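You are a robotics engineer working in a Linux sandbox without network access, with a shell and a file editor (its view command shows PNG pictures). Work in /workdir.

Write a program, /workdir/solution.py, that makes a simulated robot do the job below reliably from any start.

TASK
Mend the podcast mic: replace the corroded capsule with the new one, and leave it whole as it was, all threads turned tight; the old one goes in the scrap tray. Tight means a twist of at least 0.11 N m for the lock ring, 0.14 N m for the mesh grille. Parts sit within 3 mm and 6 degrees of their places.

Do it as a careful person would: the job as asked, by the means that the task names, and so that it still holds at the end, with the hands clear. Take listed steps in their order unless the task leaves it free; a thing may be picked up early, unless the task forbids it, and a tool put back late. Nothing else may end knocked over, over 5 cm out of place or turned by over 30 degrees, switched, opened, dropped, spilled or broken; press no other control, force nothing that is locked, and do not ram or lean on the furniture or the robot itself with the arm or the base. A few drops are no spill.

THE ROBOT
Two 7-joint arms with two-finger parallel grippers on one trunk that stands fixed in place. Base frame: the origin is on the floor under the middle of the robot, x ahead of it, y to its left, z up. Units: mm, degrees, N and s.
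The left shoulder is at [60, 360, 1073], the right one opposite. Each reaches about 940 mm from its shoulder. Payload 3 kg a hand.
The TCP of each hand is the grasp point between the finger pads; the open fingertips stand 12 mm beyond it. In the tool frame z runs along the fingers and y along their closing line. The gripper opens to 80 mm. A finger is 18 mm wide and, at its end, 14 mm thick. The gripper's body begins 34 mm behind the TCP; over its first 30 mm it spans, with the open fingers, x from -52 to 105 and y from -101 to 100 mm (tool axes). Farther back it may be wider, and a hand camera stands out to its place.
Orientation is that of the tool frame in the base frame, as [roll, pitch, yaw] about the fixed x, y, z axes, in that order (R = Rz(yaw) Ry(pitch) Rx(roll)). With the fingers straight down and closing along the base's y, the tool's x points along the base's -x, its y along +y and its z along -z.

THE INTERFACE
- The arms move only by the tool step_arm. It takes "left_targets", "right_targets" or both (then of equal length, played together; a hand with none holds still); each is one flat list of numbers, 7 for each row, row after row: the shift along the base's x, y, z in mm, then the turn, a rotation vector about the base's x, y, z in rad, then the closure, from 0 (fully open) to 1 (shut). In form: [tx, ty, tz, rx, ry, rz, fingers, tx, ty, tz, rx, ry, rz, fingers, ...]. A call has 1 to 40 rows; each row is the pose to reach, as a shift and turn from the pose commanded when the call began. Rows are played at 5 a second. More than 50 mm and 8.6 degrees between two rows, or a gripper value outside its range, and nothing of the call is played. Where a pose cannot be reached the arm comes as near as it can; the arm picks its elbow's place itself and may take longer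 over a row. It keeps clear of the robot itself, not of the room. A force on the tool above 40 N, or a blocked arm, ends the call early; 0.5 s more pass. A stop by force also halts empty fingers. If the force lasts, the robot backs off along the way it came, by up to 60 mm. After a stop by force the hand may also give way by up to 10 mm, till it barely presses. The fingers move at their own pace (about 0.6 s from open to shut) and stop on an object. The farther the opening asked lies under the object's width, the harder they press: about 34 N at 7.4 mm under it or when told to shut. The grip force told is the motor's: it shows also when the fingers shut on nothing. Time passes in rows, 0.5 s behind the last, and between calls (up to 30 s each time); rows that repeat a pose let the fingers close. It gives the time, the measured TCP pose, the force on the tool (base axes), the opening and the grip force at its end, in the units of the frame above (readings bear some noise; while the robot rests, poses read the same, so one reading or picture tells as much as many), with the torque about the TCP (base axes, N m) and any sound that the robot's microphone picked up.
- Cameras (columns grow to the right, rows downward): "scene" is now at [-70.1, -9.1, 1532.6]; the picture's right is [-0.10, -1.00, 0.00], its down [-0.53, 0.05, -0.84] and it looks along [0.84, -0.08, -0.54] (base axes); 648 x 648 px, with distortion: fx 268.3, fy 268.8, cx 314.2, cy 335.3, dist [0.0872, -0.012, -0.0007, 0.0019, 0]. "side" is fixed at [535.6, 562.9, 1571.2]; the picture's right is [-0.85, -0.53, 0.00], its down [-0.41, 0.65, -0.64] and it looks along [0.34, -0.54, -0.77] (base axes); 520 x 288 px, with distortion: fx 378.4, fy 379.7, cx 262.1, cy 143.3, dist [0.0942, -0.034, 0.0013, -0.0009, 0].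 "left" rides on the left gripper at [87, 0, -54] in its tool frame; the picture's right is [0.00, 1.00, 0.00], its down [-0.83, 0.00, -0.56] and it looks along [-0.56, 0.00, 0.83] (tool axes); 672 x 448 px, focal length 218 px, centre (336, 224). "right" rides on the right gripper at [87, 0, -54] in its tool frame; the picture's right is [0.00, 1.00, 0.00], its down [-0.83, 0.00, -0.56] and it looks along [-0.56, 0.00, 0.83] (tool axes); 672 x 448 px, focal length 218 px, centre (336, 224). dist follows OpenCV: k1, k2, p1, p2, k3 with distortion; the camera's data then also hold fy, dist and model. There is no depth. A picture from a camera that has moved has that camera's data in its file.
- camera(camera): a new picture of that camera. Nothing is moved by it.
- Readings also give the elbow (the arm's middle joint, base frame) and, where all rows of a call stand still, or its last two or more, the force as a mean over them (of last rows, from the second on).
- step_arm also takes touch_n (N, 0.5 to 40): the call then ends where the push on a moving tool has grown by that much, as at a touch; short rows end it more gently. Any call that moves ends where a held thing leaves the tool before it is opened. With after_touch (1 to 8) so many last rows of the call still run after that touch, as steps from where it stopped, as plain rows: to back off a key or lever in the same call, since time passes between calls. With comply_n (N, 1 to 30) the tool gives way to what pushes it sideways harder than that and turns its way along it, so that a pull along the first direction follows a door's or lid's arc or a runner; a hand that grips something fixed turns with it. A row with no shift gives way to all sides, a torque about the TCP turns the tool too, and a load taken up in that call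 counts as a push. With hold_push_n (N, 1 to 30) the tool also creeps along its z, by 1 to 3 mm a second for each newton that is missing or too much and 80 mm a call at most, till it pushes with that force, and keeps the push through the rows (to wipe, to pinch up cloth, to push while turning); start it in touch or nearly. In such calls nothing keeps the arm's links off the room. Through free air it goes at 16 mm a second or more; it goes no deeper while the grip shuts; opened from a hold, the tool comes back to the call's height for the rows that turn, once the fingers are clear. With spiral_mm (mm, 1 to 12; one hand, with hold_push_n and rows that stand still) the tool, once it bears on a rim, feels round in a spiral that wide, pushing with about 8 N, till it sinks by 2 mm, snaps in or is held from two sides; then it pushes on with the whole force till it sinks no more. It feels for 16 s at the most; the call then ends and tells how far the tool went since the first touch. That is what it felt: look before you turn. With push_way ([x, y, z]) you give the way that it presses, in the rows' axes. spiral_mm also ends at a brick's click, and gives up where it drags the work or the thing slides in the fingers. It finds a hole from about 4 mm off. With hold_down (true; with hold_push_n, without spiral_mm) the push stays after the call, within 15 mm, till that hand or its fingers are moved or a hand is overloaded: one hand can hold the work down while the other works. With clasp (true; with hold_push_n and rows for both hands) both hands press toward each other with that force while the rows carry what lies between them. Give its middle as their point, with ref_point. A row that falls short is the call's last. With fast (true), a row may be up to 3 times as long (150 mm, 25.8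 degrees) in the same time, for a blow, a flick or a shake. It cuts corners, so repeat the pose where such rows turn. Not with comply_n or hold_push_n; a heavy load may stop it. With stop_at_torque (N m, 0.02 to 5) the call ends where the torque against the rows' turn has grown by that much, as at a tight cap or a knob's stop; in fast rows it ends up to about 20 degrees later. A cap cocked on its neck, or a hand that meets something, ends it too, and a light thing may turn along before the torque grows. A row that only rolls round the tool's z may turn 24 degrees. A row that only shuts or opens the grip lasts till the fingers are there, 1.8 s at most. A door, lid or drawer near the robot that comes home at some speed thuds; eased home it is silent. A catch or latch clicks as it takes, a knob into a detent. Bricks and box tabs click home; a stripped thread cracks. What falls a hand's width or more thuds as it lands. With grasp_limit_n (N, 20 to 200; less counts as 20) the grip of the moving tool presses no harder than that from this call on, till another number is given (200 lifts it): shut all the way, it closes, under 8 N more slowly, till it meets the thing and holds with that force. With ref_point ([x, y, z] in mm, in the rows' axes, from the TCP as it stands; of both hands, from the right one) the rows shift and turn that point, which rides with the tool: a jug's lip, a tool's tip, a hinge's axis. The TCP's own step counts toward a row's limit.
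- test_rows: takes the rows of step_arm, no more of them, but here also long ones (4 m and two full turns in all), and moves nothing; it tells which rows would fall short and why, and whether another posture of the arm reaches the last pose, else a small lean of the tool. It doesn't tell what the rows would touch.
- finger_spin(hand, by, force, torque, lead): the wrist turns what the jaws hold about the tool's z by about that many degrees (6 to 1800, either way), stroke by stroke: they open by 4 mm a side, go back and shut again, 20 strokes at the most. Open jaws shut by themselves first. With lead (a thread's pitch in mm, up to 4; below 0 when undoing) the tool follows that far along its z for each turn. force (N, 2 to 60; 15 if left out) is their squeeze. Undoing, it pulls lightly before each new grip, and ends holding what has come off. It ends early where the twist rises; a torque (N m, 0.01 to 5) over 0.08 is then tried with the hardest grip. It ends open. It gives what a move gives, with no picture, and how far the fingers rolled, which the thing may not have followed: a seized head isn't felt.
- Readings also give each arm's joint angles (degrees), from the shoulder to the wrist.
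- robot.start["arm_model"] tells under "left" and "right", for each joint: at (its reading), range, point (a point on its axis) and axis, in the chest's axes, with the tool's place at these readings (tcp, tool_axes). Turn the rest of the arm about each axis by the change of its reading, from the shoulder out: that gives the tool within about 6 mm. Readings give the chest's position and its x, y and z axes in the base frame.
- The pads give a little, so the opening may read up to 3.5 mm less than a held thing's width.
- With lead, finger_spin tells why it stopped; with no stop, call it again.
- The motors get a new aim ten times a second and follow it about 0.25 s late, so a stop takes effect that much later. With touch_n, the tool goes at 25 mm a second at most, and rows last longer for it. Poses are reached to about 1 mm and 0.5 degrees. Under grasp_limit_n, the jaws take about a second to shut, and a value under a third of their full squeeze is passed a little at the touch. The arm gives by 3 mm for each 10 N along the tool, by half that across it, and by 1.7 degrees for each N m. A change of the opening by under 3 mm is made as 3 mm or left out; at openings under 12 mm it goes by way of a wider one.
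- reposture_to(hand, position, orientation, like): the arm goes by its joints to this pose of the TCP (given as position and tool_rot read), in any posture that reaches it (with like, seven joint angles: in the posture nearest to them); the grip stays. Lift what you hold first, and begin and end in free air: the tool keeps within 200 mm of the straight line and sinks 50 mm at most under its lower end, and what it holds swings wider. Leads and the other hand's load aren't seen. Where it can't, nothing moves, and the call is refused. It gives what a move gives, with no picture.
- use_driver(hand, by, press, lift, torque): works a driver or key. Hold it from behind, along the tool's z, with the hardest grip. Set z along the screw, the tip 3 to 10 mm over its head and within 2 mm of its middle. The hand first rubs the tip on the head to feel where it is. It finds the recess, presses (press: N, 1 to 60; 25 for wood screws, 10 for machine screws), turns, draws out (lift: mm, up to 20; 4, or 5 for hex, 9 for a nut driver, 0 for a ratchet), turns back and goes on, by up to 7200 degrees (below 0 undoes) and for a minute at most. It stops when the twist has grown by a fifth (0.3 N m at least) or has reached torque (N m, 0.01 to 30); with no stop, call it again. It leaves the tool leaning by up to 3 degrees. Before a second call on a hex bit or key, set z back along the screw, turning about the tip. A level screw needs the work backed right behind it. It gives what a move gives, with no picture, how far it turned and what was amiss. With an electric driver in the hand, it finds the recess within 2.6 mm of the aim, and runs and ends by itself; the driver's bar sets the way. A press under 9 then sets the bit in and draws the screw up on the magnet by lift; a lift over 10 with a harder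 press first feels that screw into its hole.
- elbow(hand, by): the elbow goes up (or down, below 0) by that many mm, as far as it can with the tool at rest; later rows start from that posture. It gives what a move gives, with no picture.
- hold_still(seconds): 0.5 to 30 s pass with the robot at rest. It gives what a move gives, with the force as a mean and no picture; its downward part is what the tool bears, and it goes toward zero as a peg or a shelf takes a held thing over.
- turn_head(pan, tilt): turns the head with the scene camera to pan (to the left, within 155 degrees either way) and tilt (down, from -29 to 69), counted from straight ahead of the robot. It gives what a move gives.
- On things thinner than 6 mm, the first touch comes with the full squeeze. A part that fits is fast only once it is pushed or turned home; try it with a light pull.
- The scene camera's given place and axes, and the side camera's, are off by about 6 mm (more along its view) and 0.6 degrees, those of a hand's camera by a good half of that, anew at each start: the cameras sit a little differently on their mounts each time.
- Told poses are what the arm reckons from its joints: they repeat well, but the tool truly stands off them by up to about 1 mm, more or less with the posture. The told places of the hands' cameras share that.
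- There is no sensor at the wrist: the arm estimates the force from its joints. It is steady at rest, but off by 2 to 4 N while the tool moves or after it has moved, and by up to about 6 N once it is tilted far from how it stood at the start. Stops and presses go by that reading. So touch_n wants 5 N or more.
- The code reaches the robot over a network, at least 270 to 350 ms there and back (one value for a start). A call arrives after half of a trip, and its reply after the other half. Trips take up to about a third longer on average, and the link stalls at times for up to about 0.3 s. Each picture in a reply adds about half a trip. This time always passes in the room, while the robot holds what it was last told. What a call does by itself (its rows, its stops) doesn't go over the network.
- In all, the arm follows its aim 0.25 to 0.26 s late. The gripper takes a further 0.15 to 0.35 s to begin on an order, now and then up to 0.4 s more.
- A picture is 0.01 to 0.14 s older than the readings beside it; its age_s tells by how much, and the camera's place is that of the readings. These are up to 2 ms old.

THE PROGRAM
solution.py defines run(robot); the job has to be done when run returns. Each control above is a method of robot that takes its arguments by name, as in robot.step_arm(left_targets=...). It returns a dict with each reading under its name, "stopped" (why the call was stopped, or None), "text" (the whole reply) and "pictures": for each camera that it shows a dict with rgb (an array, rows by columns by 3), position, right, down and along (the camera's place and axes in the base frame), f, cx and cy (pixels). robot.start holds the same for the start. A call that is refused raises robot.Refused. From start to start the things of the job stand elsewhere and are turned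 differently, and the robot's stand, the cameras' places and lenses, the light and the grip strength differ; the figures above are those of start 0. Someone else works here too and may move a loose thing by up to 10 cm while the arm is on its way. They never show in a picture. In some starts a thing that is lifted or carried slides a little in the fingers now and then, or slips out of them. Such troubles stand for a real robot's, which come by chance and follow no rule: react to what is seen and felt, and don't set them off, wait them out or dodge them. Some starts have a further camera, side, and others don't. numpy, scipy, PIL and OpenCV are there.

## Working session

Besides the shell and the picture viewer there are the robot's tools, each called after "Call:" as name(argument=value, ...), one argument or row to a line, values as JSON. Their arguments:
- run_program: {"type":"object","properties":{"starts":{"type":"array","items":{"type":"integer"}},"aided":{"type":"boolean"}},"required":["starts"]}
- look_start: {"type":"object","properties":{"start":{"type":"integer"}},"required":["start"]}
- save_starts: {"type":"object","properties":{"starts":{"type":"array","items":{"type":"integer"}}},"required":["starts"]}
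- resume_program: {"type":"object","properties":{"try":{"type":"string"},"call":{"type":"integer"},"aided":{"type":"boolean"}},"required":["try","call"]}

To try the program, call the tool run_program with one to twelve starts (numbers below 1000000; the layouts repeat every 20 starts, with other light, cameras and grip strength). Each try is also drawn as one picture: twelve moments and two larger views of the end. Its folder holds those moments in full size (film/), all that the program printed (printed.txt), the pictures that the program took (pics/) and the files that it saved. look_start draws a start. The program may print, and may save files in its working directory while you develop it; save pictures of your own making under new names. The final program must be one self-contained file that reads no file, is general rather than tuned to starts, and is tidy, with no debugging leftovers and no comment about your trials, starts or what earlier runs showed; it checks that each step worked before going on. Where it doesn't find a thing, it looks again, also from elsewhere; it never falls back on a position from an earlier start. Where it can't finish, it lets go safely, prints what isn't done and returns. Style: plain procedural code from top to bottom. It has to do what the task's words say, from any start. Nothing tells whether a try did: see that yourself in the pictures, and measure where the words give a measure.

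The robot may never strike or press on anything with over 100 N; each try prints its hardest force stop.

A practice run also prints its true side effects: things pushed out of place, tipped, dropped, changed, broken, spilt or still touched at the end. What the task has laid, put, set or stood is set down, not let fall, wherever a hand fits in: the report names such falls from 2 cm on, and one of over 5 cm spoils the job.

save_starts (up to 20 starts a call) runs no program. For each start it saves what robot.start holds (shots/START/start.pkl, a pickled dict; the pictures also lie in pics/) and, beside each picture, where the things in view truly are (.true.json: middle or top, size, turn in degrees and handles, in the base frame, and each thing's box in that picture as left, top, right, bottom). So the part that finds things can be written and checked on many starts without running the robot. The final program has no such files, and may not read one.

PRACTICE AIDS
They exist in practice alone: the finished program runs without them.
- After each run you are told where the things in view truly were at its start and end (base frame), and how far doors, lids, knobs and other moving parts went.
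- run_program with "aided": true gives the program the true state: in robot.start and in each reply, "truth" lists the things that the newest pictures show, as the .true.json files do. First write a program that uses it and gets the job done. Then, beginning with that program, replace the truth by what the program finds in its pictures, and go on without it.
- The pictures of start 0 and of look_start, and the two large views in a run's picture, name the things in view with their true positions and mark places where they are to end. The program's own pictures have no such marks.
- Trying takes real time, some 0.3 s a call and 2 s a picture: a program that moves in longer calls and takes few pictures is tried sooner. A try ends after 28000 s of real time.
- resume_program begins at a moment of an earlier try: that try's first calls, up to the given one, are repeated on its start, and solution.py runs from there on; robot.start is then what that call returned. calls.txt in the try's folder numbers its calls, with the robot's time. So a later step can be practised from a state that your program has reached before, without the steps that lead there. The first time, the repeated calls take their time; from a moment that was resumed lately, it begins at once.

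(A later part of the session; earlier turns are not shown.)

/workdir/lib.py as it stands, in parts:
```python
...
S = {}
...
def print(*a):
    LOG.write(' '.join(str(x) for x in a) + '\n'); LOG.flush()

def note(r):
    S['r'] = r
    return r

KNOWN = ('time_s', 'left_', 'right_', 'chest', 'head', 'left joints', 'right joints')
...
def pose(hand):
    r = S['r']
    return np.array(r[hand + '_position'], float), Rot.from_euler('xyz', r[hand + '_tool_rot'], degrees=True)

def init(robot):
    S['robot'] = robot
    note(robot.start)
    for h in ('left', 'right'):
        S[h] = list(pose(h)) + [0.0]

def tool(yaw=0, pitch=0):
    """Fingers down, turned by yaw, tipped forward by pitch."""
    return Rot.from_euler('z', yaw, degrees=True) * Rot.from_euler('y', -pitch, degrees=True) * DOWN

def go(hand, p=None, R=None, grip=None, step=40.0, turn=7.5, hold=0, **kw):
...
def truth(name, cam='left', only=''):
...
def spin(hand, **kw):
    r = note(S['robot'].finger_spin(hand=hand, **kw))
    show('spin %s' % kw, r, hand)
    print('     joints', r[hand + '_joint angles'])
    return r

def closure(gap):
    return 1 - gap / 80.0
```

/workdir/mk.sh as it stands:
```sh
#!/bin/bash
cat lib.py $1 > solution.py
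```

View /workdir/pics/a.png

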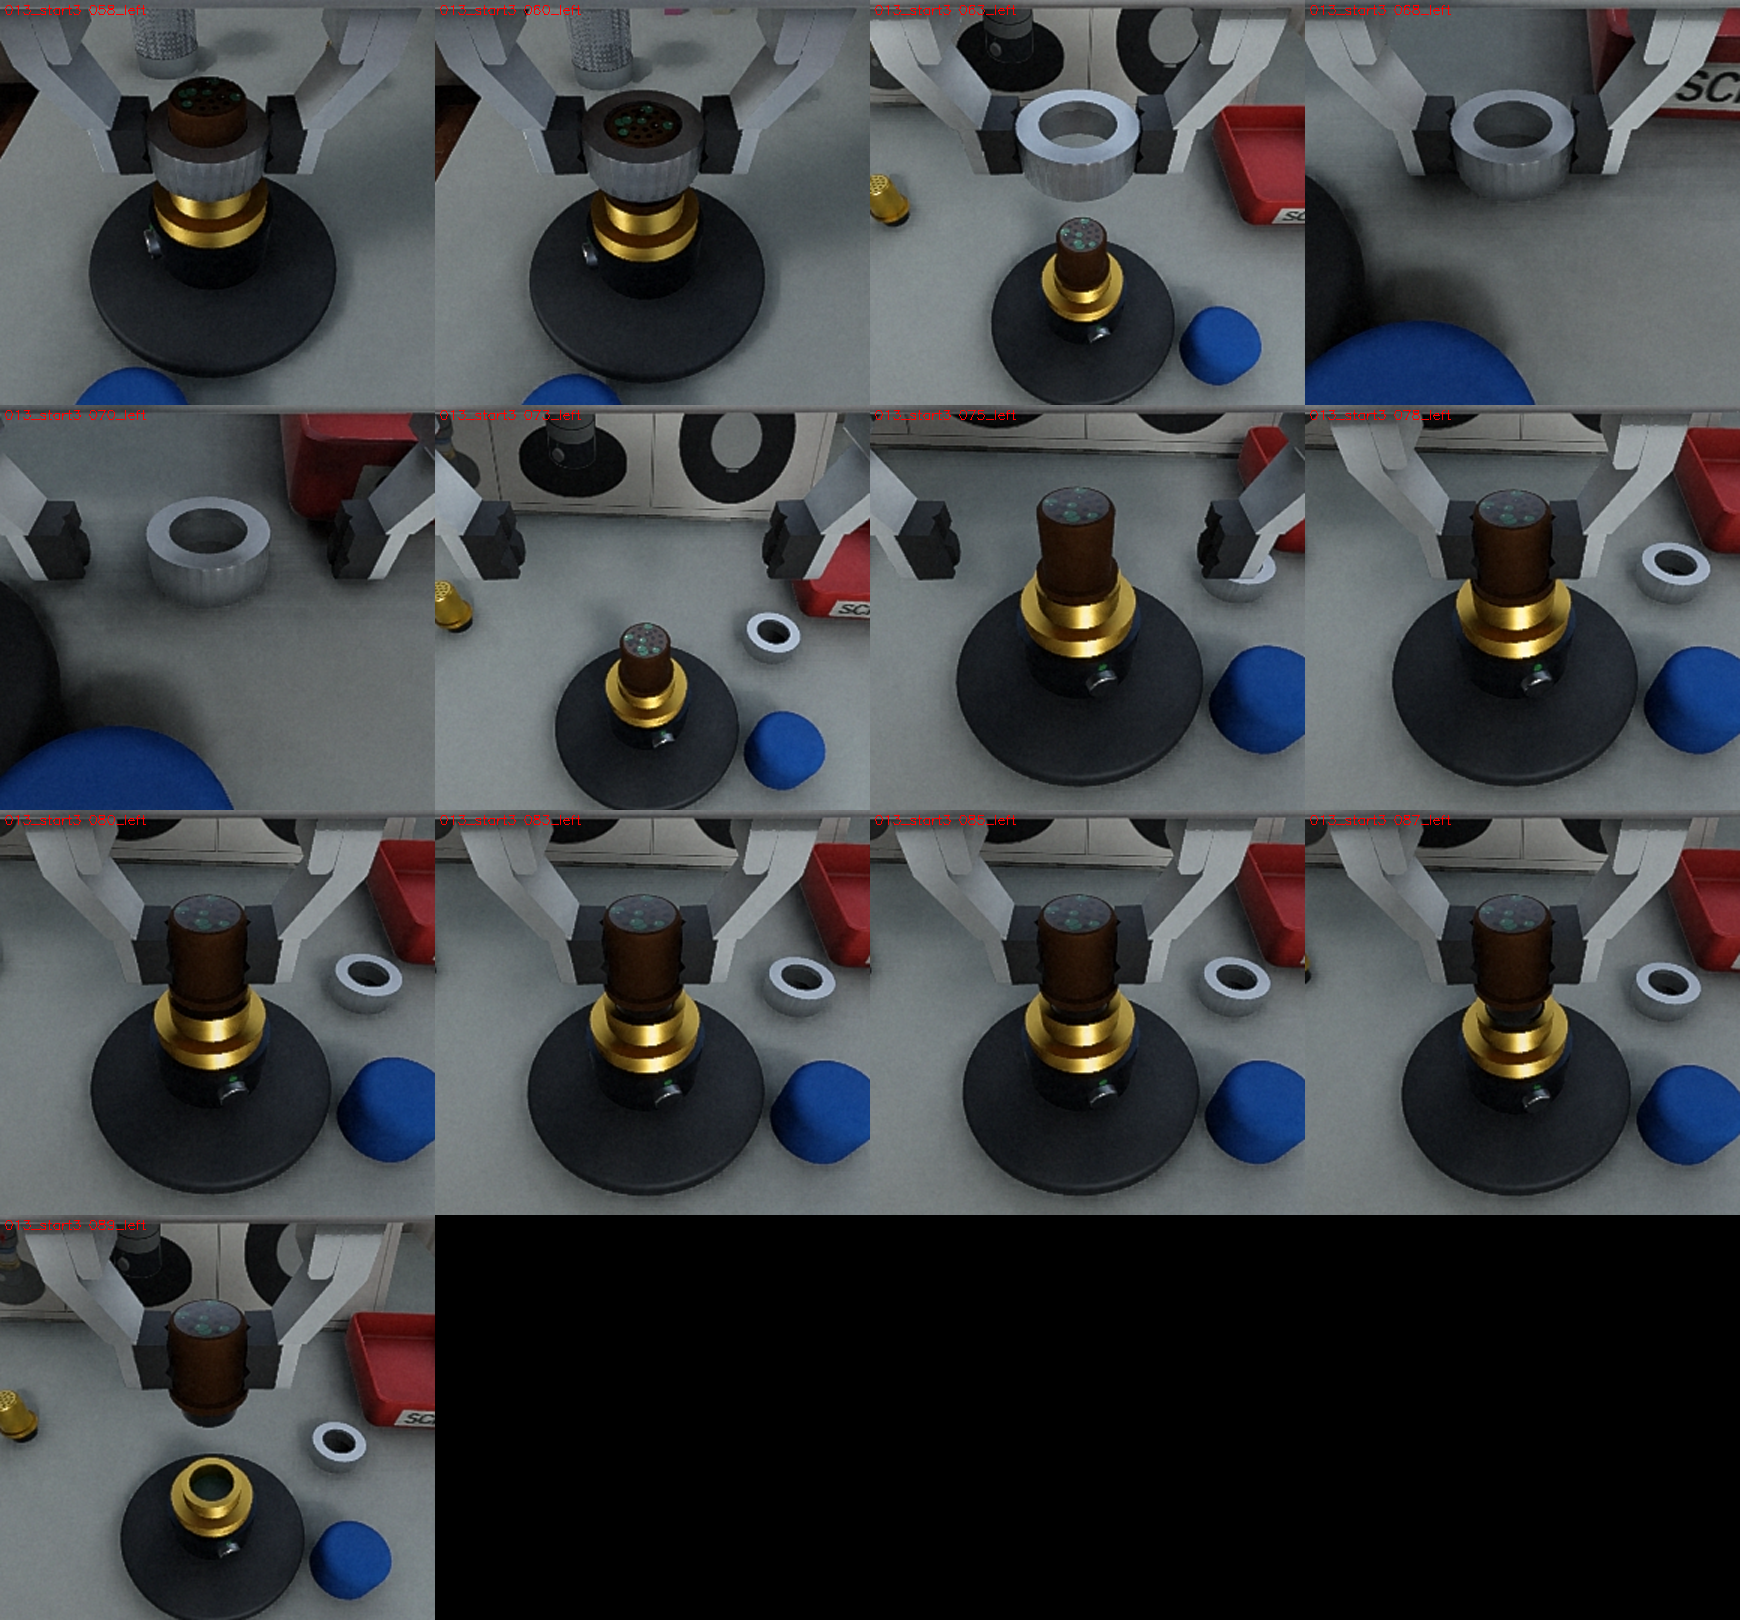

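```bash
cd /workdir; tail -2 runs/013*/calls.txt; cat > e2.py <<'E'

def run(robot):
    init(robot)
    m = [678, 38]
    S['left'][2] = 1.0
    go('left', [790, 290, 870])
    go('left', [790, 290, 775]); go('left', [790, 290, 750], touch_n=5)
    go('left', grip=closure(45), hold=2)
    go('left', [790, 290, 850])
    go('left', [760, 182, 850])
    go('left', [760, 182, 768]); truth('', only='caps')
    go('left', grip=1, hold=2, grasp_limit_n=200)
    go('left', [760, 182, 860])
    go('left', [*m, 860])
    go('left', [*m, 828]); truth('', only='new')
    go('left', [*m, 805], touch_n=8); truth('', only='new')
    go('left', grip=closure(55), hold=2); truth('', only='new')
    go('left', [*m, 860])
    go('left', [740, -50, 860]); go('left', [740, -50, 754])
    go('left', grip=1, hold=2)
    go('left', [740, -50, 860]); go('left', [*m, 860]); go('left', [*m, 838]); truth('', only='ring')
    go('left', [*m, 795], touch_n=6); truth('', only='ring,new')
    for i in range(3):
        r = spin('left', by=720, force=20, lead=1.0, torque=0.2); truth('', only='ring,new,mic')
        if r['stopped']: break
E
./mk.sh e2.py
```

```text
74 308.3 s step_arm
75 308.7 s camera
```

Call:
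resume_program(
  try="013_start3",
  call=74,
  aided=true,
)

```text
start 3: the program ran to its end; ended at 429 s after 31 calls; force stops 0; side effects: none; picture: runs/014_start3/film.png
truly, at the start (base frame, mm): podcast mic middle [678.0, 38.0, 768.0], turned -70.0 degrees; new capsule middle [760.0, 182.0, 757.0], turned 155.0 degrees; pop liner middle [678.0, 38.0, 816.0], turned -70.0 degrees; lock ring middle [678.0, 38.0, 795.0], turned -70.0 degrees; mesh grille middle [678.0, 38.0, 808.0], turned -70.0 degrees; pod scrap top [810.0, -130.0, 744.0], turned -90.0 degrees; scrap tray middle [810.0, -130.0, 754.0], turned -90.0 degrees; cream keycap middle [675.0, 410.0, 746.0], turned -90.0 degrees; pink keycap middle [700.0, 362.0, 746.0], turned -90.0 degrees; pink keycap middle [725.0, 410.0, 746.0], turned -90.0 degrees; cream keycap middle [750.0, 362.0, 746.0], turned -90.0 degrees; black knob middle [670.0, 515.0, 748.0], turned -90.0 degrees; cream keycap middle [775.0, 410.0, 746.0], turned -90.0 degrees; cream keycap middle [800.0, 362.0, 746.0], turned -90.0 degrees
truly, at the end (base frame, mm): podcast mic middle [677.0, 38.0, 768.0], turned -74.0 degrees; new capsule middle [678.0, 38.0, 803.0], turned 146.0 degrees; pop liner middle [655.0, -37.0, 754.0], turned -68.0 degrees; lock ring middle [677.0, 38.0, 795.0], turned -79.0 degrees; mesh grille middle [640.0, 231.0, 770.0], turned -75.0 degrees; corroded capsule middle [788.0, 290.0, 757.0], turned -69.0 degrees; pod scrap top [820.0, -133.0, 744.0], turned -94.0 degrees; scrap tray middle [820.0, -133.0, 754.0], turned -94.0 degrees; microphone leaflet middle [1000.0, 79.0, 873.0], turned -94.0 degrees; pink keycap middle [700.0, 362.0, 746.0], turned -90.0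 degrees; cream keycap middle [750.0, 362.0, 746.0], turned -90.0 degrees; cream keycap middle [800.0, 362.0, 746.0], turned -90.0 degrees; cream keycap middle [675.0, 410.0, 746.0], turned -90.0 degrees; pink keycap middle [725.0, 410.0, 746.0], turned -90.0 degrees; cream keycap middle [775.0, 410.0, 746.0], turned -90.0 degrees; teal keycap middle [825.0, 410.0, 746.0], turned -90.0 degrees
```

```bash
cd /workdir; D=$(ls -d runs/014*); cat $D/log.txt | cut -c1-290 | tail -n +8
```

```text
     new capsule [760.0, 182.0, 757.0] [27.0, 27.0, 34.0] 155.0 0 [740.0, 774.0]
     corroded capsule [788.0, 290.0, 757.0] [27.0, 27.0, 34.0] -69.0 0 [740.0, 774.0]
[323.6] go [759.6 181.2 768. ] l p=[759.7, 181.3, 767.9] F=[-0.7, -1.1, 0.7] M=[0.05, -0.04, 0.0] gap=21.9 g=39.9 []
[325.1] go [760. 182. 860.] l p=[759.4, 181.6, 860.0] F=[-0.3, 0.2, -0.1] M=[0.06, -0.19, -0.02] gap=21.9 g=39.9 []
[326.9] go [678.  38. 860.] l p=[678.5, 38.7, 859.6] F=[-1.4, -0.8, 0.3] M=[0.1, -0.21, -0.03] gap=21.9 g=39.9 []
[328.1] go [678.  38. 828.] l p=[677.9, 37.5, 828.3] F=[-1.4, -0.3, 0.4] M=[0.1, -0.27, -0.07] gap=21.9 g=39.9 []
     new capsule [678.0, 38.0, 817.0] [27.0, 27.0, 34.0] 154.0 0 [800.0, 834.0]
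[330.1] go [678.  38. 805.] l p=[677.8, 37.5, 823.1] F=[-1.1, -0.5, 1.4] M=[0.08, -0.15, 0.01] gap=21.9 g=39.7 ['stopped in row 1 (left hand): the force on the tool changed by as much as was asked; the commanded pose now li']
     new capsule [678.0, 38.0, 812.0] [27.0, 27.0, 34.0] 154.0 0 [795.0, 829.0]
[332.4] go [677.8  37.5 823.1] l p=[677.8, 37.5, 823.1] F=[-1.0, -0.8, 1.7] M=[0.12, -0.14, 0.03] gap=54.7 g=0.1 []
     new capsule [678.0, 38.0, 803.0] [27.0, 27.0, 34.0] 151.0 0 [786.0, 820.0]
[334.0] go [678.  38. 860.] l p=[678.2, 37.9, 859.9] F=[-0.8, -0.4, 1.5] M=[0.11, -0.05, 0.06] gap=54.7 g=0.1 []
[335.4] go [740. -50. 860.] l p=[739.6, -50.1, 860.7] F=[-1.5, -0.5, 1.1] M=[-0.05, -0.02, -0.03] gap=54.7 g=0.1 []
[337.0] go [740. -50. 754.] l p=[739.6, -50.5, 753.3] F=[-0.5, -1.1, 2.8] M=[0.16, -0.08, 0.14] gap=54.7 g=0.0 []
[338.9] go [739.6 -50.5 753.3] l p=[740.6, -49.6, 753.2] F=[0.2, 0.2, 0.6] M=[0.0, -0.08, 0.09] gap=35.3 g=40.2 []
[340.3] go [740. -50. 860.] l p=[739.6, -50.1, 859.1] F=[-1.3, -0.7, -0.2] M=[0.06, -0.07, 0.0] gap=35.3 g=40.0 []
[341.8] go [678.  38. 860.] l p=[677.8, 37.8, 860.7] F=[0.4, -0.3, 0.2] M=[0.08, -0.09, -0.01] gap=35.3 g=40.1 []
[342.9] go [678.  38. 838.] l p=[678.1, 37.8, 838.6] F=[-1.1, -0.5, 1.2] M=[0.13, -0.14, -0.05] gap=35.3 g=39.7 []
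     lock ring [678.0, 38.0, 832.0] [37.0, 37.0, 14.0] -75.0 0 [825.0, 839.0]
[346.0] go [678.  38. 795.] l p=[678.5, 37.8, 804.4] F=[-0.5, -0.6, 1.0] M=[-0.05, -0.21, 0.12] gap=35.3 g=40.4 ['stopped in row 2 (left hand): the force on the tool changed by as much as was asked; the commanded pose now li']
     new capsule [678.0, 38.0, 803.0] [27.0, 27.0, 34.0] 151.0 0 [786.0, 820.0]
     lock ring [678.0, 38.0, 798.0] [37.0, 37.0, 14.0] -75.0 0 [791.0, 805.0]
[390.0] spin {'by': 720, 'force': 20, 'lead': 1.0, 'torque': 0.2} l p=[677.7, 37.7, 803.2] F=[-0.2, -1.1, 0.0] M=[0.16, -0.06, 0.02] gap=54.5 g=0.1 ['fingers rolled: 720.0', 'strokes: 5']
     joints [1.7, 52.1, 31.6, 88.9, -33.9, 48.8, -133.9]
     podcast mic [677.0, 38.0, 768.0] [110.0, 110.0, 56.0] -69.0 0 [740.0, 796.0]
     new capsule [678.0, 38.0, 803.0] [27.0, 27.0, 34.0] 151.0 0 [786.0, 820.0]
     lock ring [677.0, 38.0, 796.0] [37.0, 37.0, 14.0] -75.0 0 [789.0, 803.0]
[428.7] spin {'by': 720, 'force': 20, 'lead': 1.0, 'torque': 0.2} l p=[677.6, 37.7, 802.8] F=[-0.9, -2.0, 1.0] M=[0.17, -0.11, -0.11] gap=54.5 g=0.2 ['fingers rolled: 346.0', 'strokes: 4', 'stopped: the twist at the wrist rose to the torque asked for']
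     joints [9.5, 48.8, 21.6, 89.9, -23.6, 45.6, -82.9]
     podcast mic [677.0, 38.0, 768.0] [110.0, 110.0, 56.0] -74.0 0 [740.0, 796.0]
     new capsule [678.0, 38.0, 803.0] [27.0, 27.0, 34.0] 146.0 0 [786.0, 820.0]
     lock ring [677.0, 38.0, 795.0] [37.0, 37.0, 14.0] -79.0 0 [788.0, 802.0]
```

```bash
cd /workdir; tail -2 runs/014*/calls.txt; cat >> lib.py <<'E'

def rows(hand, rr, **kw):
    r = note(S['robot'].step_arm(**{hand + '_targets': [float(v) for row in rr for v in row]}, **kw))
    return r

def yaws():
    r = S['robot'].camera(camera='left')
    return {t['name'][:6]: (t['yaw'], t['centre'][2]) for t in r['truth'] if t['name'] in ('podcast mic', 'lock ring', 'mesh grille')}
E
cat > e2.py <<'E'

def run(robot):
    init(robot)
    go('left', grip=1, hold=2, grasp_limit_n=200)
    def turn(a, **kw):
        r = rows('left', [[0, 0, 0, 0, 0, np.radians(a), 1]] * 3, **kw)
        print(a, r['left_position'], r['left_tool_rot'][2], r['left_ft_force'], r['left_moment'], yaws(), r['stopped'], [l for l in r['text'].split('\n') if 'heard' in l])
    for a in [3] * 8 + [8] * 3 + [-8] * 2 + [-3] * 14:
        turn(a)
    for a in [-3] * 14:
        turn(a, hold_push_n=20)
E
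./mk.sh e2.py
```

```text
104 428.7 s finger_spin
105 429.1 s camera
```

Call:
resume_program(
  try="014_start3",
  call=104,
  aided=true,
)

```text
start 3: the program ran to its end; ended at 511 s after 83 calls; force stops 0; side effects: pod ring is still touched; picture: runs/015_start3/film.png
truly, at the start (base frame, mm): podcast mic middle [678.0, 38.0, 768.0], turned -70.0 degrees; new capsule middle [760.0, 182.0, 757.0], turned 155.0 degrees; pop liner middle [678.0, 38.0, 816.0], turned -70.0 degrees; lock ring middle [678.0, 38.0, 795.0], turned -70.0 degrees; mesh grille middle [678.0, 38.0, 808.0], turned -70.0 degrees; pod scrap top [810.0, -130.0, 744.0], turned -90.0 degrees; scrap tray middle [810.0, -130.0, 754.0], turned -90.0 degrees; cream keycap middle [675.0, 410.0, 746.0], turned -90.0 degrees; pink keycap middle [700.0, 362.0, 746.0], turned -90.0 degrees; pink keycap middle [725.0, 410.0, 746.0], turned -90.0 degrees; cream keycap middle [750.0, 362.0, 746.0], turned -90.0 degrees; black knob middle [670.0, 515.0, 748.0], turned -90.0 degrees; cream keycap middle [775.0, 410.0, 746.0], turned -90.0 degrees; cream keycap middle [800.0, 362.0, 746.0], turned -90.0 degrees
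truly, at the end (base frame, mm): podcast mic middle [678.0, 38.0, 768.0], turned -83.0 degrees; new capsule middle [679.0, 38.0, 803.0], turned 138.0 degrees; pop liner middle [655.0, -37.0, 754.0], turned -68.0 degrees; lock ring middle [678.0, 38.0, 795.0], turned -90.0 degrees; mesh grille middle [640.0, 231.0, 770.0], turned -75.0 degrees; corroded capsule middle [788.0, 290.0, 757.0], turned -69.0 degrees; pod scrap top [820.0, -133.0, 744.0], turned -94.0 degrees; scrap tray middle [820.0, -133.0, 754.0], turned -94.0 degrees; microphone leaflet middle [1000.0, 79.0, 873.0], turned -94.0 degrees; pink keycap middle [700.0, 362.0, 746.0], turned -90.0 degrees; cream keycap middle [750.0, 362.0, 746.0], turned -90.0 degrees; cream keycap middle [800.0, 362.0, 746.0], turned -90.0 degrees; cream keycap middle [675.0, 410.0, 746.0], turned -90.0 degrees; pink keycap middle [725.0, 410.0, 746.0], turned -90.0 degrees; cream keycap middle [775.0, 410.0, 746.0], turned -90.0 degrees; teal keycap middle [825.0, 410.0, 746.0], turned -90.0 degrees
```

```bash
cd /workdir; D=$(ls -d runs/015*); cat $D/log.txt | sed "s/'mesh g': ([^)]*)//; s/'podcas'/m/; s/'lock r'/r/; s/None \[\]//; s/\.0,/,/g; s/, 768.0//" | cut -c1-200
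```

```text
[431.1] go [677.6  37.6 802.8] l p=[677.6, 37.6, 802.8] F=[-0.7, -2.1, 1.1] M=[0.2, -0.12, -0.12] gap=35.3 g=39.6 []
3 [677.6, 37.6, 802.8] 59.1 [-1.4, -1.9, 1.1] [0.21, -0.17, -0.27] {m: (-74), r: (-76, 795.0), } 
3 [677.6, 37.6, 802.8] 61.8 [-0.7, -2, 1.0] [0.2, -0.07, -0.22] {m: (-74), r: (-73, 795.0), } 
3 [677.6, 37.6, 802.8] 65.0 [-0.6, -0.8, 1.3] [0.24, -0.1, -0.16] {m: (-74), r: (-70, 795.0), } 
3 [677.7, 37.5, 802.8] 68.0 [-0.5, -1.1, 1.3] [0.28, -0.12, -0.21] {m: (-74), r: (-67, 795.0), } 
3 [677.7, 37.5, 802.8] 71.0 [-0.2, -1.8, 0.8] [0.19, -0.07, -0.13] {m: (-74), r: (-64, 795.0), } 
3 [677.7, 37.5, 802.8] 74.1 [-0.5, -0.7, 0.8] [0.08, -0.1, -0.07] {m: (-74), r: (-61, 795.0), } 
3 [677.7, 37.5, 802.8] 77.3 [-0.3, -1.2, 0.6] [0.18, -0.1, -0.09] {m: (-74), r: (-58, 795.0), } 
3 [677.7, 37.5, 802.8] 80.0 [-0.3, -1.6, 0.4] [0.17, -0.06, -0.14] {m: (-74), r: (-55, 795.0), } 
8 [677.8, 37.5, 802.8] 88.3 [-0.5, -1.4, 0.6] [0.13, -0.03, -0.1] {m: (-74), r: (-47, 795.0), } 
8 [677.8, 37.5, 802.9] 96.1 [0, -0.6, -0.6] [0.14, 0.04, -0.03] {m: (-74), r: (-39, 795.0), } 
8 [677.9, 37.5, 802.9] 104.4 [-0.8, -1, 0.2] [0.2, -0.11, -0.06] {m: (-74), r: (-31, 795.0), } 
-8 [677.8, 37.5, 802.9] 96.2 [-0.4, -1, -0.3] [0.17, -0.02, 0.02] {m: (-74), r: (-39, 795.0), } 
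-8 [677.8, 37.5, 802.8] 88.0 [-1, -0.3, -0.1] [0.11, -0.13, -0.08] {m: (-74), r: (-47, 795.0), } 
-3 [677.8, 37.5, 802.8] 85.3 [-0.9, -0.1, 0.1] [0.02, -0.14, -0.08] {m: (-74), r: (-50, 795.0), } 
-3 [677.7, 37.5, 802.8] 82.2 [-0.9, -0.4, -0.1] [0.12, -0.11, -0.08] {m: (-74), r: (-53, 795.0), } 
-3 [677.7, 37.5, 802.8] 79.2 [-0.5, 0.5, 0.4] [0.02, -0.06, 0.02] {m: (-74), r: (-56, 795.0), } 
-3 [677.7, 37.5, 802.8] 76.6 [-0.4, -0.2, 0.0] [0.07, -0.04, 0.06] {m: (-74), r: (-58, 795.0), } 
-3 [677.7, 37.5, 802.8] 73.5 [-1.2, -0.8, 0.8] [0.12, -0.11, -0.08] {m: (-74), r: (-61, 795.0), } 
-3 [677.7, 37.5, 802.8] 70.5 [-1, -0.4, 1.0] [0.16, -0.14, -0.05] {m: (-74), r: (-64, 795.0), } 
-3 [677.7, 37.5, 802.8] 67.5 [-1.2, -1.2, 1.3] [0.24, -0.18, -0.05] {m: (-74), r: (-67, 795.0), } 
-3 [677.6, 37.6, 802.8] 64.5 [-1.4, -1.5, 1.6] [0.11, -0.19, 0.0] {m: (-74), r: (-70, 795.0), } 
-3 [677.6, 37.6, 802.8] 61.6 [-1.5, -1.4, 1.9] [0.1, -0.18, -0.01] {m: (-74), r: (-73, 795.0), } 
-3 [677.6, 37.6, 802.8] 58.4 [-1.1, -0.7, 2.3] [0.08, -0.12, 0.04] {m: (-74), r: (-77, 795.0), } 
-3 [677.6, 37.6, 802.8] 55.5 [-1.4, -1.2, 1.7] [0.17, -0.16, 0.06] {m: (-74), r: (-79, 795.0), } 
-3 [677.6, 37.7, 802.8] 52.9 [-1.5, -1.3, 2.0] [0.19, -0.17, 0.13] {m: (-75), r: (-82, 795.0), } 
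-3 [677.6, 37.7, 802.8] 49.7 [-1.4, -1.5, 2.2] [0.26, -0.22, 0.12] {m: (-78), r: (-85, 795.0), } 
-3 [677.4, 37.5, 802.8] 46.9 [-1.4, -1, 1.8] [0.12, -0.12, 0.13] {m: (-80), r: (-88, 795.0), } 
-3 [677.9, 37.4, 802.7] 44.6 [-9.4, 3.9, 20.3] [0.15, -0.02, 0.54] {m: (-82), r: (-89, 795.0), } 
-3 [678.2, 37.5, 801.6] 41.4 [-10.1, 3.5, 19.9] [0.11, -0.13, 0.46] {m: (-82), r: (-89, 795.0), } 
-3 [678.4, 38, 800.8] 37.9 [-6.6, 1.8, 17.5] [0.23, -0.22, 0.39] {m: (-82), r: (-90, 795.0), } 
-3 [678.5, 38.1, 800.6] 35.3 [-8.1, 3.3, 19.5] [0.11, -0.34, 0.55] {m: (-82), r: (-90, 795.0), } 
-3 [678.7, 38.1, 800.6] 31.9 [-8.8, 3.9, 21.7] [0.09, -0.17, 0.49] {m: (-82), r: (-90, 795.0), } 
-3 [678.8, 38.1, 800.6] 29.1 [-7.9, 4.1, 20.1] [0.01, -0.15, 0.35] {m: (-82), r: (-90, 795.0), } 
-3 [679.1, 37.8, 800.8] 25.9 [-7.7, 4.6, 20.0] [-0.02, -0.19, 0.28] {m: (-82), r: (-90, 795.0), } 
-3 [679.3, 37.9, 800.8] 22.6 [-7.6, 4, 19.5] [0.05, -0.12, 0.19] {m: (-83), r: (-90, 795.0), } 
-3 [679.5, 37.9, 800.8] 19.5 [-4.7, 2.9, 18.2] [0.09, -0.12, 0.11] {m: (-83), r: (-90, 795.0), } 
-3 [679.4, 37.8, 800.8] 16.8 [-5.8, 4, 20.2] [0.1, -0.19, 0.29] {m: (-83), r: (-90, 795.0), } 
-3 [679.1, 37.6, 800.8] 14.5 [-8.7, 4.3, 19.1] [0.17, -0.23, 0.65] {m: (-83), r: (-90, 795.0), } 
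-3 [678.7, 37.5, 800.6] 11.6 [-8.7, 4.5, 20.7] [0.27, -0.2, 0.77] {m: (-83), r: (-90, 795.0), } 
-3 [678.7, 37.5, 800.6] 8.6 [-7.7, 3.5, 21.1] [0.14, -0.06, 0.59] {m: (-83), r: (-90, 795.0), } 
-3 [678.7, 37.5, 800.5] 5.2 [-7.6, 3.6, 21.1] [0.33, -0.06, 0.54] {m: (-83), r: (-90, 795.0), } 
```

```bash
cd /workdir; grep -n "" runs/014*/calls.txt | sed -n '82,88p' | tr '\n' ';'; cat > e2.py <<'E'

def run(robot):
    init(robot)
    def mv(d, tag='', n=1, hold=1, **kw):
        r = rows('left', [[*(np.array(d) * min(i + 1, n) / n), 0, 0, 0, 1] for i in range(n + hold)], **kw)
        extra = [l[:200] for l in r['text'].split('\n') if not l.startswith(KNOWN)]
        print(r['time_s'], tag, d, r['left_position'], r['left_tool_rot'], r['left_ft_force'], extra)
        return r
    for d in [[0.3, 0, 0]] * 5 + [[-0.3, 0, 0]] * 5 + [[0, 0.3, 0]] * 4 + [[0, -0.3, 0]] * 4:
        mv(d)
    for off in ([0, 0], [1.5, 0], [0, -2.5]):
        p, R = pose('left')
        mv([678 + off[0] - p[0], 38 + off[1] - p[1], 826 - p[2]])
        mv([0, 0, 0], 'spiral', hold=2, hold_push_n=8, spiral_mm=4)
        truth('', only='new,mic')
        p, R = pose('left')
        mv([0, 0, 828 - p[2]], n=3)
E
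./mk.sh e2.py
```

```text
82:82 321.4 s camera;83:83 323.6 s step_arm;84:84 325.1 s step_arm;85:85 326.9 s step_arm;86:86 328.1 s step_arm;87:87 328.5 s camera;88:88 330.1 s step_arm;
```

Call:
resume_program(
  try="014_start3",
  call=86,
  aided=true,
)

```text
start 3: the program ran to its end; ended at 375 s after 30 calls; force stops 0; side effects: pod capsule is still touched; picture: runs/016_start3/film.png
truly, at the start (base frame, mm): podcast mic middle [678.0, 38.0, 768.0], turned -70.0 degrees; new capsule middle [760.0, 182.0, 757.0], turned 155.0 degrees; pop liner middle [678.0, 38.0, 816.0], turned -70.0 degrees; lock ring middle [678.0, 38.0, 795.0], turned -70.0 degrees; mesh grille middle [678.0, 38.0, 808.0], turned -70.0 degrees; pod scrap top [810.0, -130.0, 744.0], turned -90.0 degrees; scrap tray middle [810.0, -130.0, 754.0], turned -90.0 degrees; cream keycap middle [675.0, 410.0, 746.0], turned -90.0 degrees; pink keycap middle [700.0, 362.0, 746.0], turned -90.0 degrees; pink keycap middle [725.0, 410.0, 746.0], turned -90.0 degrees; cream keycap middle [750.0, 362.0, 746.0], turned -90.0 degrees; black knob middle [670.0, 515.0, 748.0], turned -90.0 degrees; cream keycap middle [775.0, 410.0, 746.0], turned -90.0 degrees; cream keycap middle [800.0, 362.0, 746.0], turned -90.0 degrees
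truly, at the end (base frame, mm): podcast mic middle [678.0, 38.0, 768.0], turned -69.0 degrees; new capsule middle [677.0, 38.0, 817.0], turned 153.0 degrees; pop liner middle [655.0, -37.0, 754.0], turned -68.0 degrees; lock ring middle [740.0, -50.0, 747.0], turned -75.0 degrees; mesh grille middle [640.0, 231.0, 770.0], turned -75.0 degrees; corroded capsule middle [788.0, 290.0, 757.0], turned -69.0 degrees; pod scrap top [820.0, -133.0, 744.0], turned -94.0 degrees; scrap tray middle [820.0, -133.0, 754.0], turned -94.0 degrees; microphone leaflet middle [1000.0, 79.0, 873.0], turned -94.0 degrees; pink keycap middle [700.0, 362.0, 746.0], turned -90.0 degrees; cream keycap middle [750.0, 362.0, 746.0], turned -90.0 degrees; cream keycap middle [800.0, 362.0, 746.0], turned -90.0 degrees; cream keycap middle [675.0, 410.0, 746.0], turned -90.0 degrees; teal keycap middle [825.0, 410.0, 746.0], turned -90.0 degrees
```

```bash
cd /workdir; D=$(ls -d runs/016*); cat $D/log.txt | cut -c1-420
```

```text
329.4  [0.3, 0, 0] [677.8, 37.5, 828.4] [-179.9, 0.1, 179.9] [-1.3, -0.6, 0.5] []
330.6  [0.3, 0, 0] [678.3, 37.6, 828.3] [-179.9, 0.1, 179.9] [-1.2, -0.4, 0.3] []
331.9  [0.3, 0, 0] [678.3, 37.6, 828.4] [-179.9, 0.1, 179.9] [-1.4, -0.4, 0.7] []
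333.1  [0.3, 0, 0] [679.0, 37.2, 828.6] [-179.9, 0.1, 179.9] [-1.4, -0.3, 0.8] []
334.4  [0.3, 0, 0] [679.1, 37.2, 828.7] [-179.9, 0.1, 179.9] [-1.4, -0.3, 0.8] []
335.6  [-0.3, 0, 0] [679.1, 37.2, 828.7] [-179.9, 0.1, 179.9] [-1.5, -0.5, 0.7] []
336.8  [-0.3, 0, 0] [679.1, 37.2, 828.7] [-179.9, 0.1, 179.9] [-1.5, -0.4, 0.5] []
338.1  [-0.3, 0, 0] [679.1, 37.2, 828.7] [-179.9, 0.1, 179.9] [-1.4, -0.4, 1.1] []
339.3  [-0.3, 0, 0] [678.2, 37.4, 828.5] [-179.9, 0.1, 179.9] [-1.9, -0.4, 0.7] []
340.5  [-0.3, 0, 0] [678.3, 37.4, 828.5] [-179.9, 0.1, 179.9] [-2.0, -0.5, 0.6] []
341.7  [0, 0.3, 0] [678.3, 37.4, 828.5] [-179.9, 0.1, 179.9] [-2.1, -0.3, 0.8] []
343.0  [0, 0.3, 0] [678.3, 37.4, 828.5] [-179.9, 0.1, 179.9] [-1.9, -0.3, 0.6] []
344.2  [0, 0.3, 0] [678.1, 38.3, 828.4] [-179.9, 0.1, 179.9] [-2.0, -0.2, 0.6] []
345.4  [0, 0.3, 0] [678.1, 38.2, 828.3] [-179.9, 0.1, 179.9] [-1.8, -0.2, 0.2] []
346.6  [0, -0.3, 0] [678.1, 38.2, 828.3] [-179.9, 0.1, 179.9] [-1.9, -0.5, 0.3] []
347.9  [0, -0.3, 0] [678.1, 38.2, 828.3] [-179.9, 0.1, 179.9] [-1.8, -0.3, 0.4] []
349.1  [0, -0.3, 0] [678.0, 37.3, 827.8] [-179.9, 0.1, 179.9] [-2.1, -0.2, 0.4] []
350.3  [0, -0.3, 0] [678.1, 37.4, 827.8] [-179.9, 0.1, 179.9] [-2.1, 0.1, 0.3] []
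351.5  [np.float64(-0.10000000000002274), np.float64(0.6000000000000014), np.float64(-1.7999999999999545)] [678.1, 37.3, 826.9] [-179.9, 0.1, 179.9] [-2.0, 0.1, 0.4] []
354.7 spiral [0, 0, 0] [677.6, 37.9, 814.1] [-179.9, 0.1, 179.9] [-1.2, -0.5, 3.2] ['the left tool went since the first touch: [-0.4, 0.3, -9.1]', 'stopped in row 3 (left hand): it sank and bears again, or is held from two sides; the commanded pose is now the measured one']
     podcast mic [678.0, 38.0, 768.0] [110.0, 110.0, 56.0] -69.0 0 [740.0, 796.0]
     new capsule [678.0, 38.0, 803.0] [27.0, 27.0, 34.0] 153.0 0 [786.0, 820.0]
356.9  [0, 0, np.float64(13.899999999999977)] [677.4, 38.0, 827.8] [-179.9, 0.1, 179.9] [-1.3, -0.8, 0.7] []
358.1  [np.float64(2.1000000000000227), np.float64(0.0), np.float64(-1.7999999999999545)] [680.1, 37.9, 825.8] [-179.9, 0.1, 179.9] [-1.2, -1.1, 0.7] []
363.0 spiral [0, 0, 0] [677.6, 38.2, 813.7] [-179.8, 0.1, -180.0] [-1.1, -0.6, 0.1] ['the left tool went since the first touch: [-3.0, 0.8, -10.0]', 'stopped in row 3 (left hand): it sank and bears again, or is held from two sides; the commanded pose is now the measured one']
     podcast mic [678.0, 38.0, 768.0] [110.0, 110.0, 56.0] -69.0 0 [740.0, 796.0]
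     new capsule [678.0, 39.0, 803.0] [27.0, 27.0, 34.0] 153.0 0 [786.0, 820.0]
365.1  [0, 0, np.float64(14.299999999999955)] [677.7, 38.3, 828.0] [-179.7, 0.1, -180.0] [-0.3, -1.4, -1.0] []
366.3  [np.float64(0.2999999999999545), np.float64(-2.799999999999997), np.float64(-2.0)] [677.5, 35.4, 826.0] [-179.7, 0.1, 179.9] [-1.3, -1.2, -0.2] []
372.2 spiral [0, 0, 0] [677.0, 37.6, 813.9] [179.9, 0.5, 179.4] [-0.7, -1.0, 2.2] ['the left tool went since the first touch: [-1.8, 2.6, -10.0]', 'stopped in row 3 (left hand): it sank and bears again, or is held from two sides; the commanded pose is now the measured one']
     podcast mic [678.0, 38.0, 768.0] [110.0, 110.0, 56.0] -69.0 0 [740.0, 796.0]
     new capsule [677.0, 38.0, 803.0] [27.0, 27.0, 34.0] 153.0 0 [786.0, 820.0]
374.4  [0, 0, np.float64(14.100000000000023)] [677.0, 37.7, 827.9] [179.9, 0.5, 179.4] [-1.1, -0.8, -0.8] []
```

```bash
cd /workdir; grep -n "" runs/014*/calls.txt | sed -n '97,103p' | tr '\n' ';'; cat > e2.py <<'E'

def run(robot):
    init(robot)
    m = [678, 38]
    def rep(tag, r):
        extra = [l[:150] for l in r['text'].split('\n') if not l.startswith(KNOWN)]
        print(r['time_s'], tag, r['left_position'], r['left_tool_rot'], r['left_ft_force'], r['left_moment'][2], r['left_finger_gap'], np.round(r['left_joint angles']).astype(int), extra)
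    def yaw():
        j = S['r']['left_joint angles'][6]
        return j
    def roll(a, g, rate=23, **kw):
        n = int(np.ceil(abs(a) / rate))
        ax = -pose('left')[1].as_matrix()[:, 2] * 0 + [0, 0, 1]
        r = rows('left', [[0, 0, 0, *(ax * np.radians(a) * (i + 1) / n), g] for i in range(n)], **kw); rep('roll %d' % a, r)
        return r
    def grip(g, **kw):
        r = rows('left', [[0, 0, 0, 0, 0, 0, g]], **kw); rep('grip', r)
    def screw(w, first):
        for k in range(7):
            if k:
                grip(closure(w + 12))
                roll(230, closure(w + 12))
                grip(1, grasp_limit_n=25)
            r = roll(-230 if k else first, 1, rate=23 if k < 4 else 10, hold_push_n=8, stop_at_torque=0.25)
            print('   ', yaws())
            if r['stopped']:
                break
    rows('left', [[0, 0, 0, 0, 0, 0, 1]] * 2, hold_push_n=8, spiral_mm=3); rep('spiral', S['r'])
    screw(37, -150)
    r = roll(-20, 1, rate=3, hold_push_n=8, stop_at_torque=0.25);  print('   ', yaws())
    grip(closure(60))
E
./mk.sh e2.py
```

```text
97:97 341.8 s step_arm;98:98 342.9 s step_arm;99:99 343.3 s camera;100:100 346.0 s step_arm;101:101 346.3 s camera;102:102 390.0 s finger_spin;103:103 390.4 s camera;
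```

Call:
resume_program(
  try="014_start3",
  call=98,
  aided=true,
)

```text
start 3: the program ran to its end; ended at 396 s after 21 calls; force stops 0; side effects: none; picture: runs/017_start3/film.png
truly, at the start (base frame, mm): podcast mic middle [678.0, 38.0, 768.0], turned -70.0 degrees; new capsule middle [760.0, 182.0, 757.0], turned 155.0 degrees; pop liner middle [678.0, 38.0, 816.0], turned -70.0 degrees; lock ring middle [678.0, 38.0, 795.0], turned -70.0 degrees; mesh grille middle [678.0, 38.0, 808.0], turned -70.0 degrees; pod scrap top [810.0, -130.0, 744.0], turned -90.0 degrees; scrap tray middle [810.0, -130.0, 754.0], turned -90.0 degrees; cream keycap middle [675.0, 410.0, 746.0], turned -90.0 degrees; pink keycap middle [700.0, 362.0, 746.0], turned -90.0 degrees; pink keycap middle [725.0, 410.0, 746.0], turned -90.0 degrees; cream keycap middle [750.0, 362.0, 746.0], turned -90.0 degrees; black knob middle [670.0, 515.0, 748.0], turned -90.0 degrees; cream keycap middle [775.0, 410.0, 746.0], turned -90.0 degrees; cream keycap middle [800.0, 362.0, 746.0], turned -90.0 degrees
truly, at the end (base frame, mm): podcast mic middle [675.0, 39.0, 768.0], turned -70.0 degrees; new capsule middle [675.0, 38.0, 803.0], turned 151.0 degrees; pop liner middle [655.0, -37.0, 754.0], turned -68.0 degrees; lock ring middle [675.0, 39.0, 797.0], turned 35.0 degrees; mesh grille middle [640.0, 231.0, 770.0], turned -75.0 degrees; corroded capsule middle [788.0, 290.0, 757.0], turned -69.0 degrees; pod scrap top [820.0, -133.0, 744.0], turned -94.0 degrees; scrap tray middle [820.0, -133.0, 754.0], turned -94.0 degrees; microphone leaflet middle [1000.0, 79.0, 873.0], turned -94.0 degrees
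```

```bash
cd /workdir; D=$(ls -d runs/017*); cat $D/log.txt | cut -c1-330
```

```text
358.8 spiral [674.8, 38.5, 809.7] [180.0, 0.3, 179.0] [-1.3, -1.0, 1.5] -0.01 35.1 [26 45  1 92 -2 43 28] ['the left tool went since the first touch: [-3.5, 0.4, 0.0]', 'stopped in row 2 (left hand): it sank and bears again, or is held from two sides; the commanded pose is now the measured one']
362.0 roll -150 [674.3, 38.5, 809.5] [179.9, 0.2, 28.7] [-8.0, 1.8, 8.3] 0.03 35.1 [   3   50   29   90  -30   48 -107] []
    {'podcas': (-71.0, 768.0), 'lock r': (134.0, 798.0), 'mesh g': (-75.0, 770.0)}
364.4 grip [674.3, 38.5, 809.5] [179.9, 0.3, 28.7] [-1.2, -0.9, -0.1] 0.04 49.0 [   3   50   29   90  -30   48 -107] []
367.2 roll 230 [675.0, 39.1, 805.2] [179.8, 0.2, -100.8] [-0.6, -1.4, 1.4] -0.08 49.0 [ 39  47 -14  91  14  44  99] []
369.1 grip [674.7, 39.2, 805.1] [179.8, 0.2, -100.9] [-3.4, -0.5, 2.7] -0.06 36.3 [ 39  47 -14  91  14  44  99] []
373.8 roll -230 [674.2, 38.3, 804.6] [179.8, 0.1, 28.9] [-6.4, 0.4, 7.9] 0.01 36.5 [   3   50   29   90  -30   47 -107] []
    {'podcas': (-71.0, 768.0), 'lock r': (-97.0, 797.0), 'mesh g': (-75.0, 770.0)}
376.2 grip [674.2, 38.4, 804.6] [179.8, 0.1, 28.9] [-0.8, -0.5, 0.1] 0.01 49.4 [   3   50   29   90  -30   47 -107] []
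379.0 roll 230 [675.6, 38.7, 801.1] [179.9, 0.4, -100.4] [-1.2, -1.9, 0.8] -0.03 49.4 [ 39  47 -14  90  14  44  99] []
380.9 grip [674.8, 38.7, 800.6] [179.8, 0.4, -100.9] [-1.2, -1.5, 0.5] -0.01 36.5 [ 39  47 -14  91  14  44  99] []
384.5 roll -230 [674.7, 38.3, 800.2] [179.9, 0.1, 28.8] [-4.7, -0.4, 9.3] 0.02 36.5 [   3   51   29   90  -31   47 -106] []
    {'podcas': (-71.0, 768.0), 'lock r': (34.0, 797.0), 'mesh g': (-75.0, 770.0)}
386.7 grip [674.7, 38.4, 800.2] [179.9, 0.1, 28.7] [-1.3, -1.1, 1.8] 0.03 49.4 [   3   51   29   90  -31   47 -107] []
389.6 roll 230 [675.3, 38.7, 796.4] [179.9, 0.0, -101.0] [-0.7, 0.1, 1.2] 0.08 49.4 [ 39  48 -13  91  14  44  98] []
391.3 grip [675.0, 38.9, 796.4] [179.9, 0.0, -101.2] [-0.9, 0.0, 1.5] 0.07 40.3 [ 39  48 -13  91  14  44  98] []
392.6 roll -230 [674.8, 38.6, 794.1] [-180.0, 0.2, -114.6] [-0.7, -1.1, 0.9] 0.03 40.3 [ 37  47 -11  91  12  43  86] ['stopped in row 2 (left hand): the torque grew by the amount asked; the commanded pose is now the measured one']
    {'podcas': (-71.0, 768.0), 'lock r': (34.0, 797.0), 'mesh g': (-75.0, 770.0)}
394.3 roll -20 [674.7, 38.1, 794.0] [-179.9, 0.2, -116.1] [-1.3, -0.3, 1.0] -0.13 40.3 [ 37  47 -11  91  11  43  85] ['stopped in row 2 (left hand): the torque grew by the amount asked; the commanded pose is now the measured one']
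    {'podcas': (-70.0, 768.0), 'lock r': (35.0, 797.0), 'mesh g': (-75.0, 770.0)}
396.2 grip [674.7, 38.1, 794.1] [-180.0, 0.2, -115.9] [-0.5, -1.2, 1.1] 0.03 60.2 [ 37  47 -11  91  11  43  85] []
```

```bash
cd /workdir; cat > e2.py <<'E'

def run(robot):
    init(robot)
    go('left', [500, 200, 1000], tool(0))
    go('right', [500, -120, 1090], tool(90, 56))
    robot.camera(camera='right')
    go('left', [500, 200, 1000], tool(90))
    robot.camera(camera='right')
    print(S['r']['text'])
E
./mk.sh e2.py
```

```text
(no output)
```

Call:
run_program(
  starts=[3],
)

```text
start 3: the program ran to its end; ended at 11 s after 5 calls; force stops 0; side effects: none; picture: runs/018_start3/film.png
truly, at the start (base frame, mm): podcast mic middle [678.0, 38.0, 768.0], turned -70.0 degrees; new capsule middle [760.0, 182.0, 757.0], turned 155.0 degrees; pop liner middle [678.0, 38.0, 816.0], turned -70.0 degrees; lock ring middle [678.0, 38.0, 795.0], turned -70.0 degrees; mesh grille middle [678.0, 38.0, 808.0], turned -70.0 degrees; pod scrap top [810.0, -130.0, 744.0], turned -90.0 degrees; scrap tray middle [810.0, -130.0, 754.0], turned -90.0 degrees; cream keycap middle [675.0, 410.0, 746.0], turned -90.0 degrees; pink keycap middle [700.0, 362.0, 746.0], turned -90.0 degrees; pink keycap middle [725.0, 410.0, 746.0], turned -90.0 degrees; cream keycap middle [750.0, 362.0, 746.0], turned -90.0 degrees; black knob middle [670.0, 515.0, 748.0], turned -90.0 degrees; cream keycap middle [775.0, 410.0, 746.0], turned -90.0 degrees; cream keycap middle [800.0, 362.0, 746.0], turned -90.0 degrees
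truly, at the end (base frame, mm): podcast mic middle [678.0, 38.0, 768.0], turned -70.0 degrees; new capsule middle [760.0, 182.0, 757.0], turned 155.0 degrees; pop liner middle [678.0, 38.0, 816.0], turned -70.0 degrees; mesh grille middle [678.0, 38.0, 808.0], turned -70.0 degrees; pod scrap top [810.0, -130.0, 744.0], turned -90.0 degrees; pink keycap middle [700.0, 362.0, 746.0], turned -90.0 degrees; cream keycap middle [675.0, 410.0, 746.0], turned -90.0 degrees; cream keycap middle [750.0, 362.0, 746.0], turned -90.0 degrees; pink keycap middle [725.0, 410.0, 746.0], turned -90.0 degrees; cream keycap middle [800.0, 362.0, 746.0], turned -90.0 degrees; cream keycap middle [775.0, 410.0, 746.0], turned -90.0 degrees; black knob middle [670.0, 515.0, 748.0], turned -90.0 degrees
```

```bash
cd /workdir; D=$(ls -d runs/018*); head -3 $D/log.txt | cut -c1-250; python3 - <<'E'
import cv2, json, glob, numpy as np
fs=sorted(glob.glob('runs/018*/pics/*right.png'))[1:]
out=[]
for f in fs:
    im=cv2.imread(f); c=json.load(open(f[:-4]+'.json'))
    X,Z=np.meshgrid(np.arange(-200,200,0.5),np.arange(330,-30,-0.5))
    P=np.stack([500+X,200+0*X,1000+Z],-1)-c['position']
    u=c['cx']+c['f']*(P@c['right'])/(P@c['along']); v=c['cy']+c['f']*(P@c['down'])/(P@c['along'])
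    o=cv2.remap(im,u.astype('f4'),v.astype('f4'),cv2.INTER_CUBIC)
    for x in range(-200,200,50):
        cv2.line(o,((x+200)*2,0),((x+200)*2,720),(0,0,255),1); cv2.putText(o,str(x),((x+200)*2+2,712),0,0.5,(0,255,255),1)
    for z in range(0,330,50):
        cv2.line(o,(0,(330-z)*2),(800,(330-z)*2),(0,0,255),1); cv2.putText(o,str(z),(2,(330-z)*2-2),0,0.5,(0,255,255),1)
    out.append(o)
cv2.imwrite('pics/a.png',np.hstack(out))
E
```

```text
[2.0] go [ 500.  200. 1000.] l p=[500.2, 200.7, 999.9] F=[-0.6, -1.0, 1.8] M=[0.05, -0.03, -0.03] gap=80.0 g=0.1 []
[5.7] go [ 500. -120. 1090.] r p=[499.5, -119.7, 1090.8] F=[0.8, -0.1, 0.6] M=[0.09, -0.14, 0.08] gap=80.0 g=0.1 []
[10.4] go [ 500.  200. 1000.] l p=[500.1, 199.4, 999.7] F=[0.2, -0.5, -0.9] M=[0.1, 0.13, 0.12] gap=80.0 g=0.0 []
```

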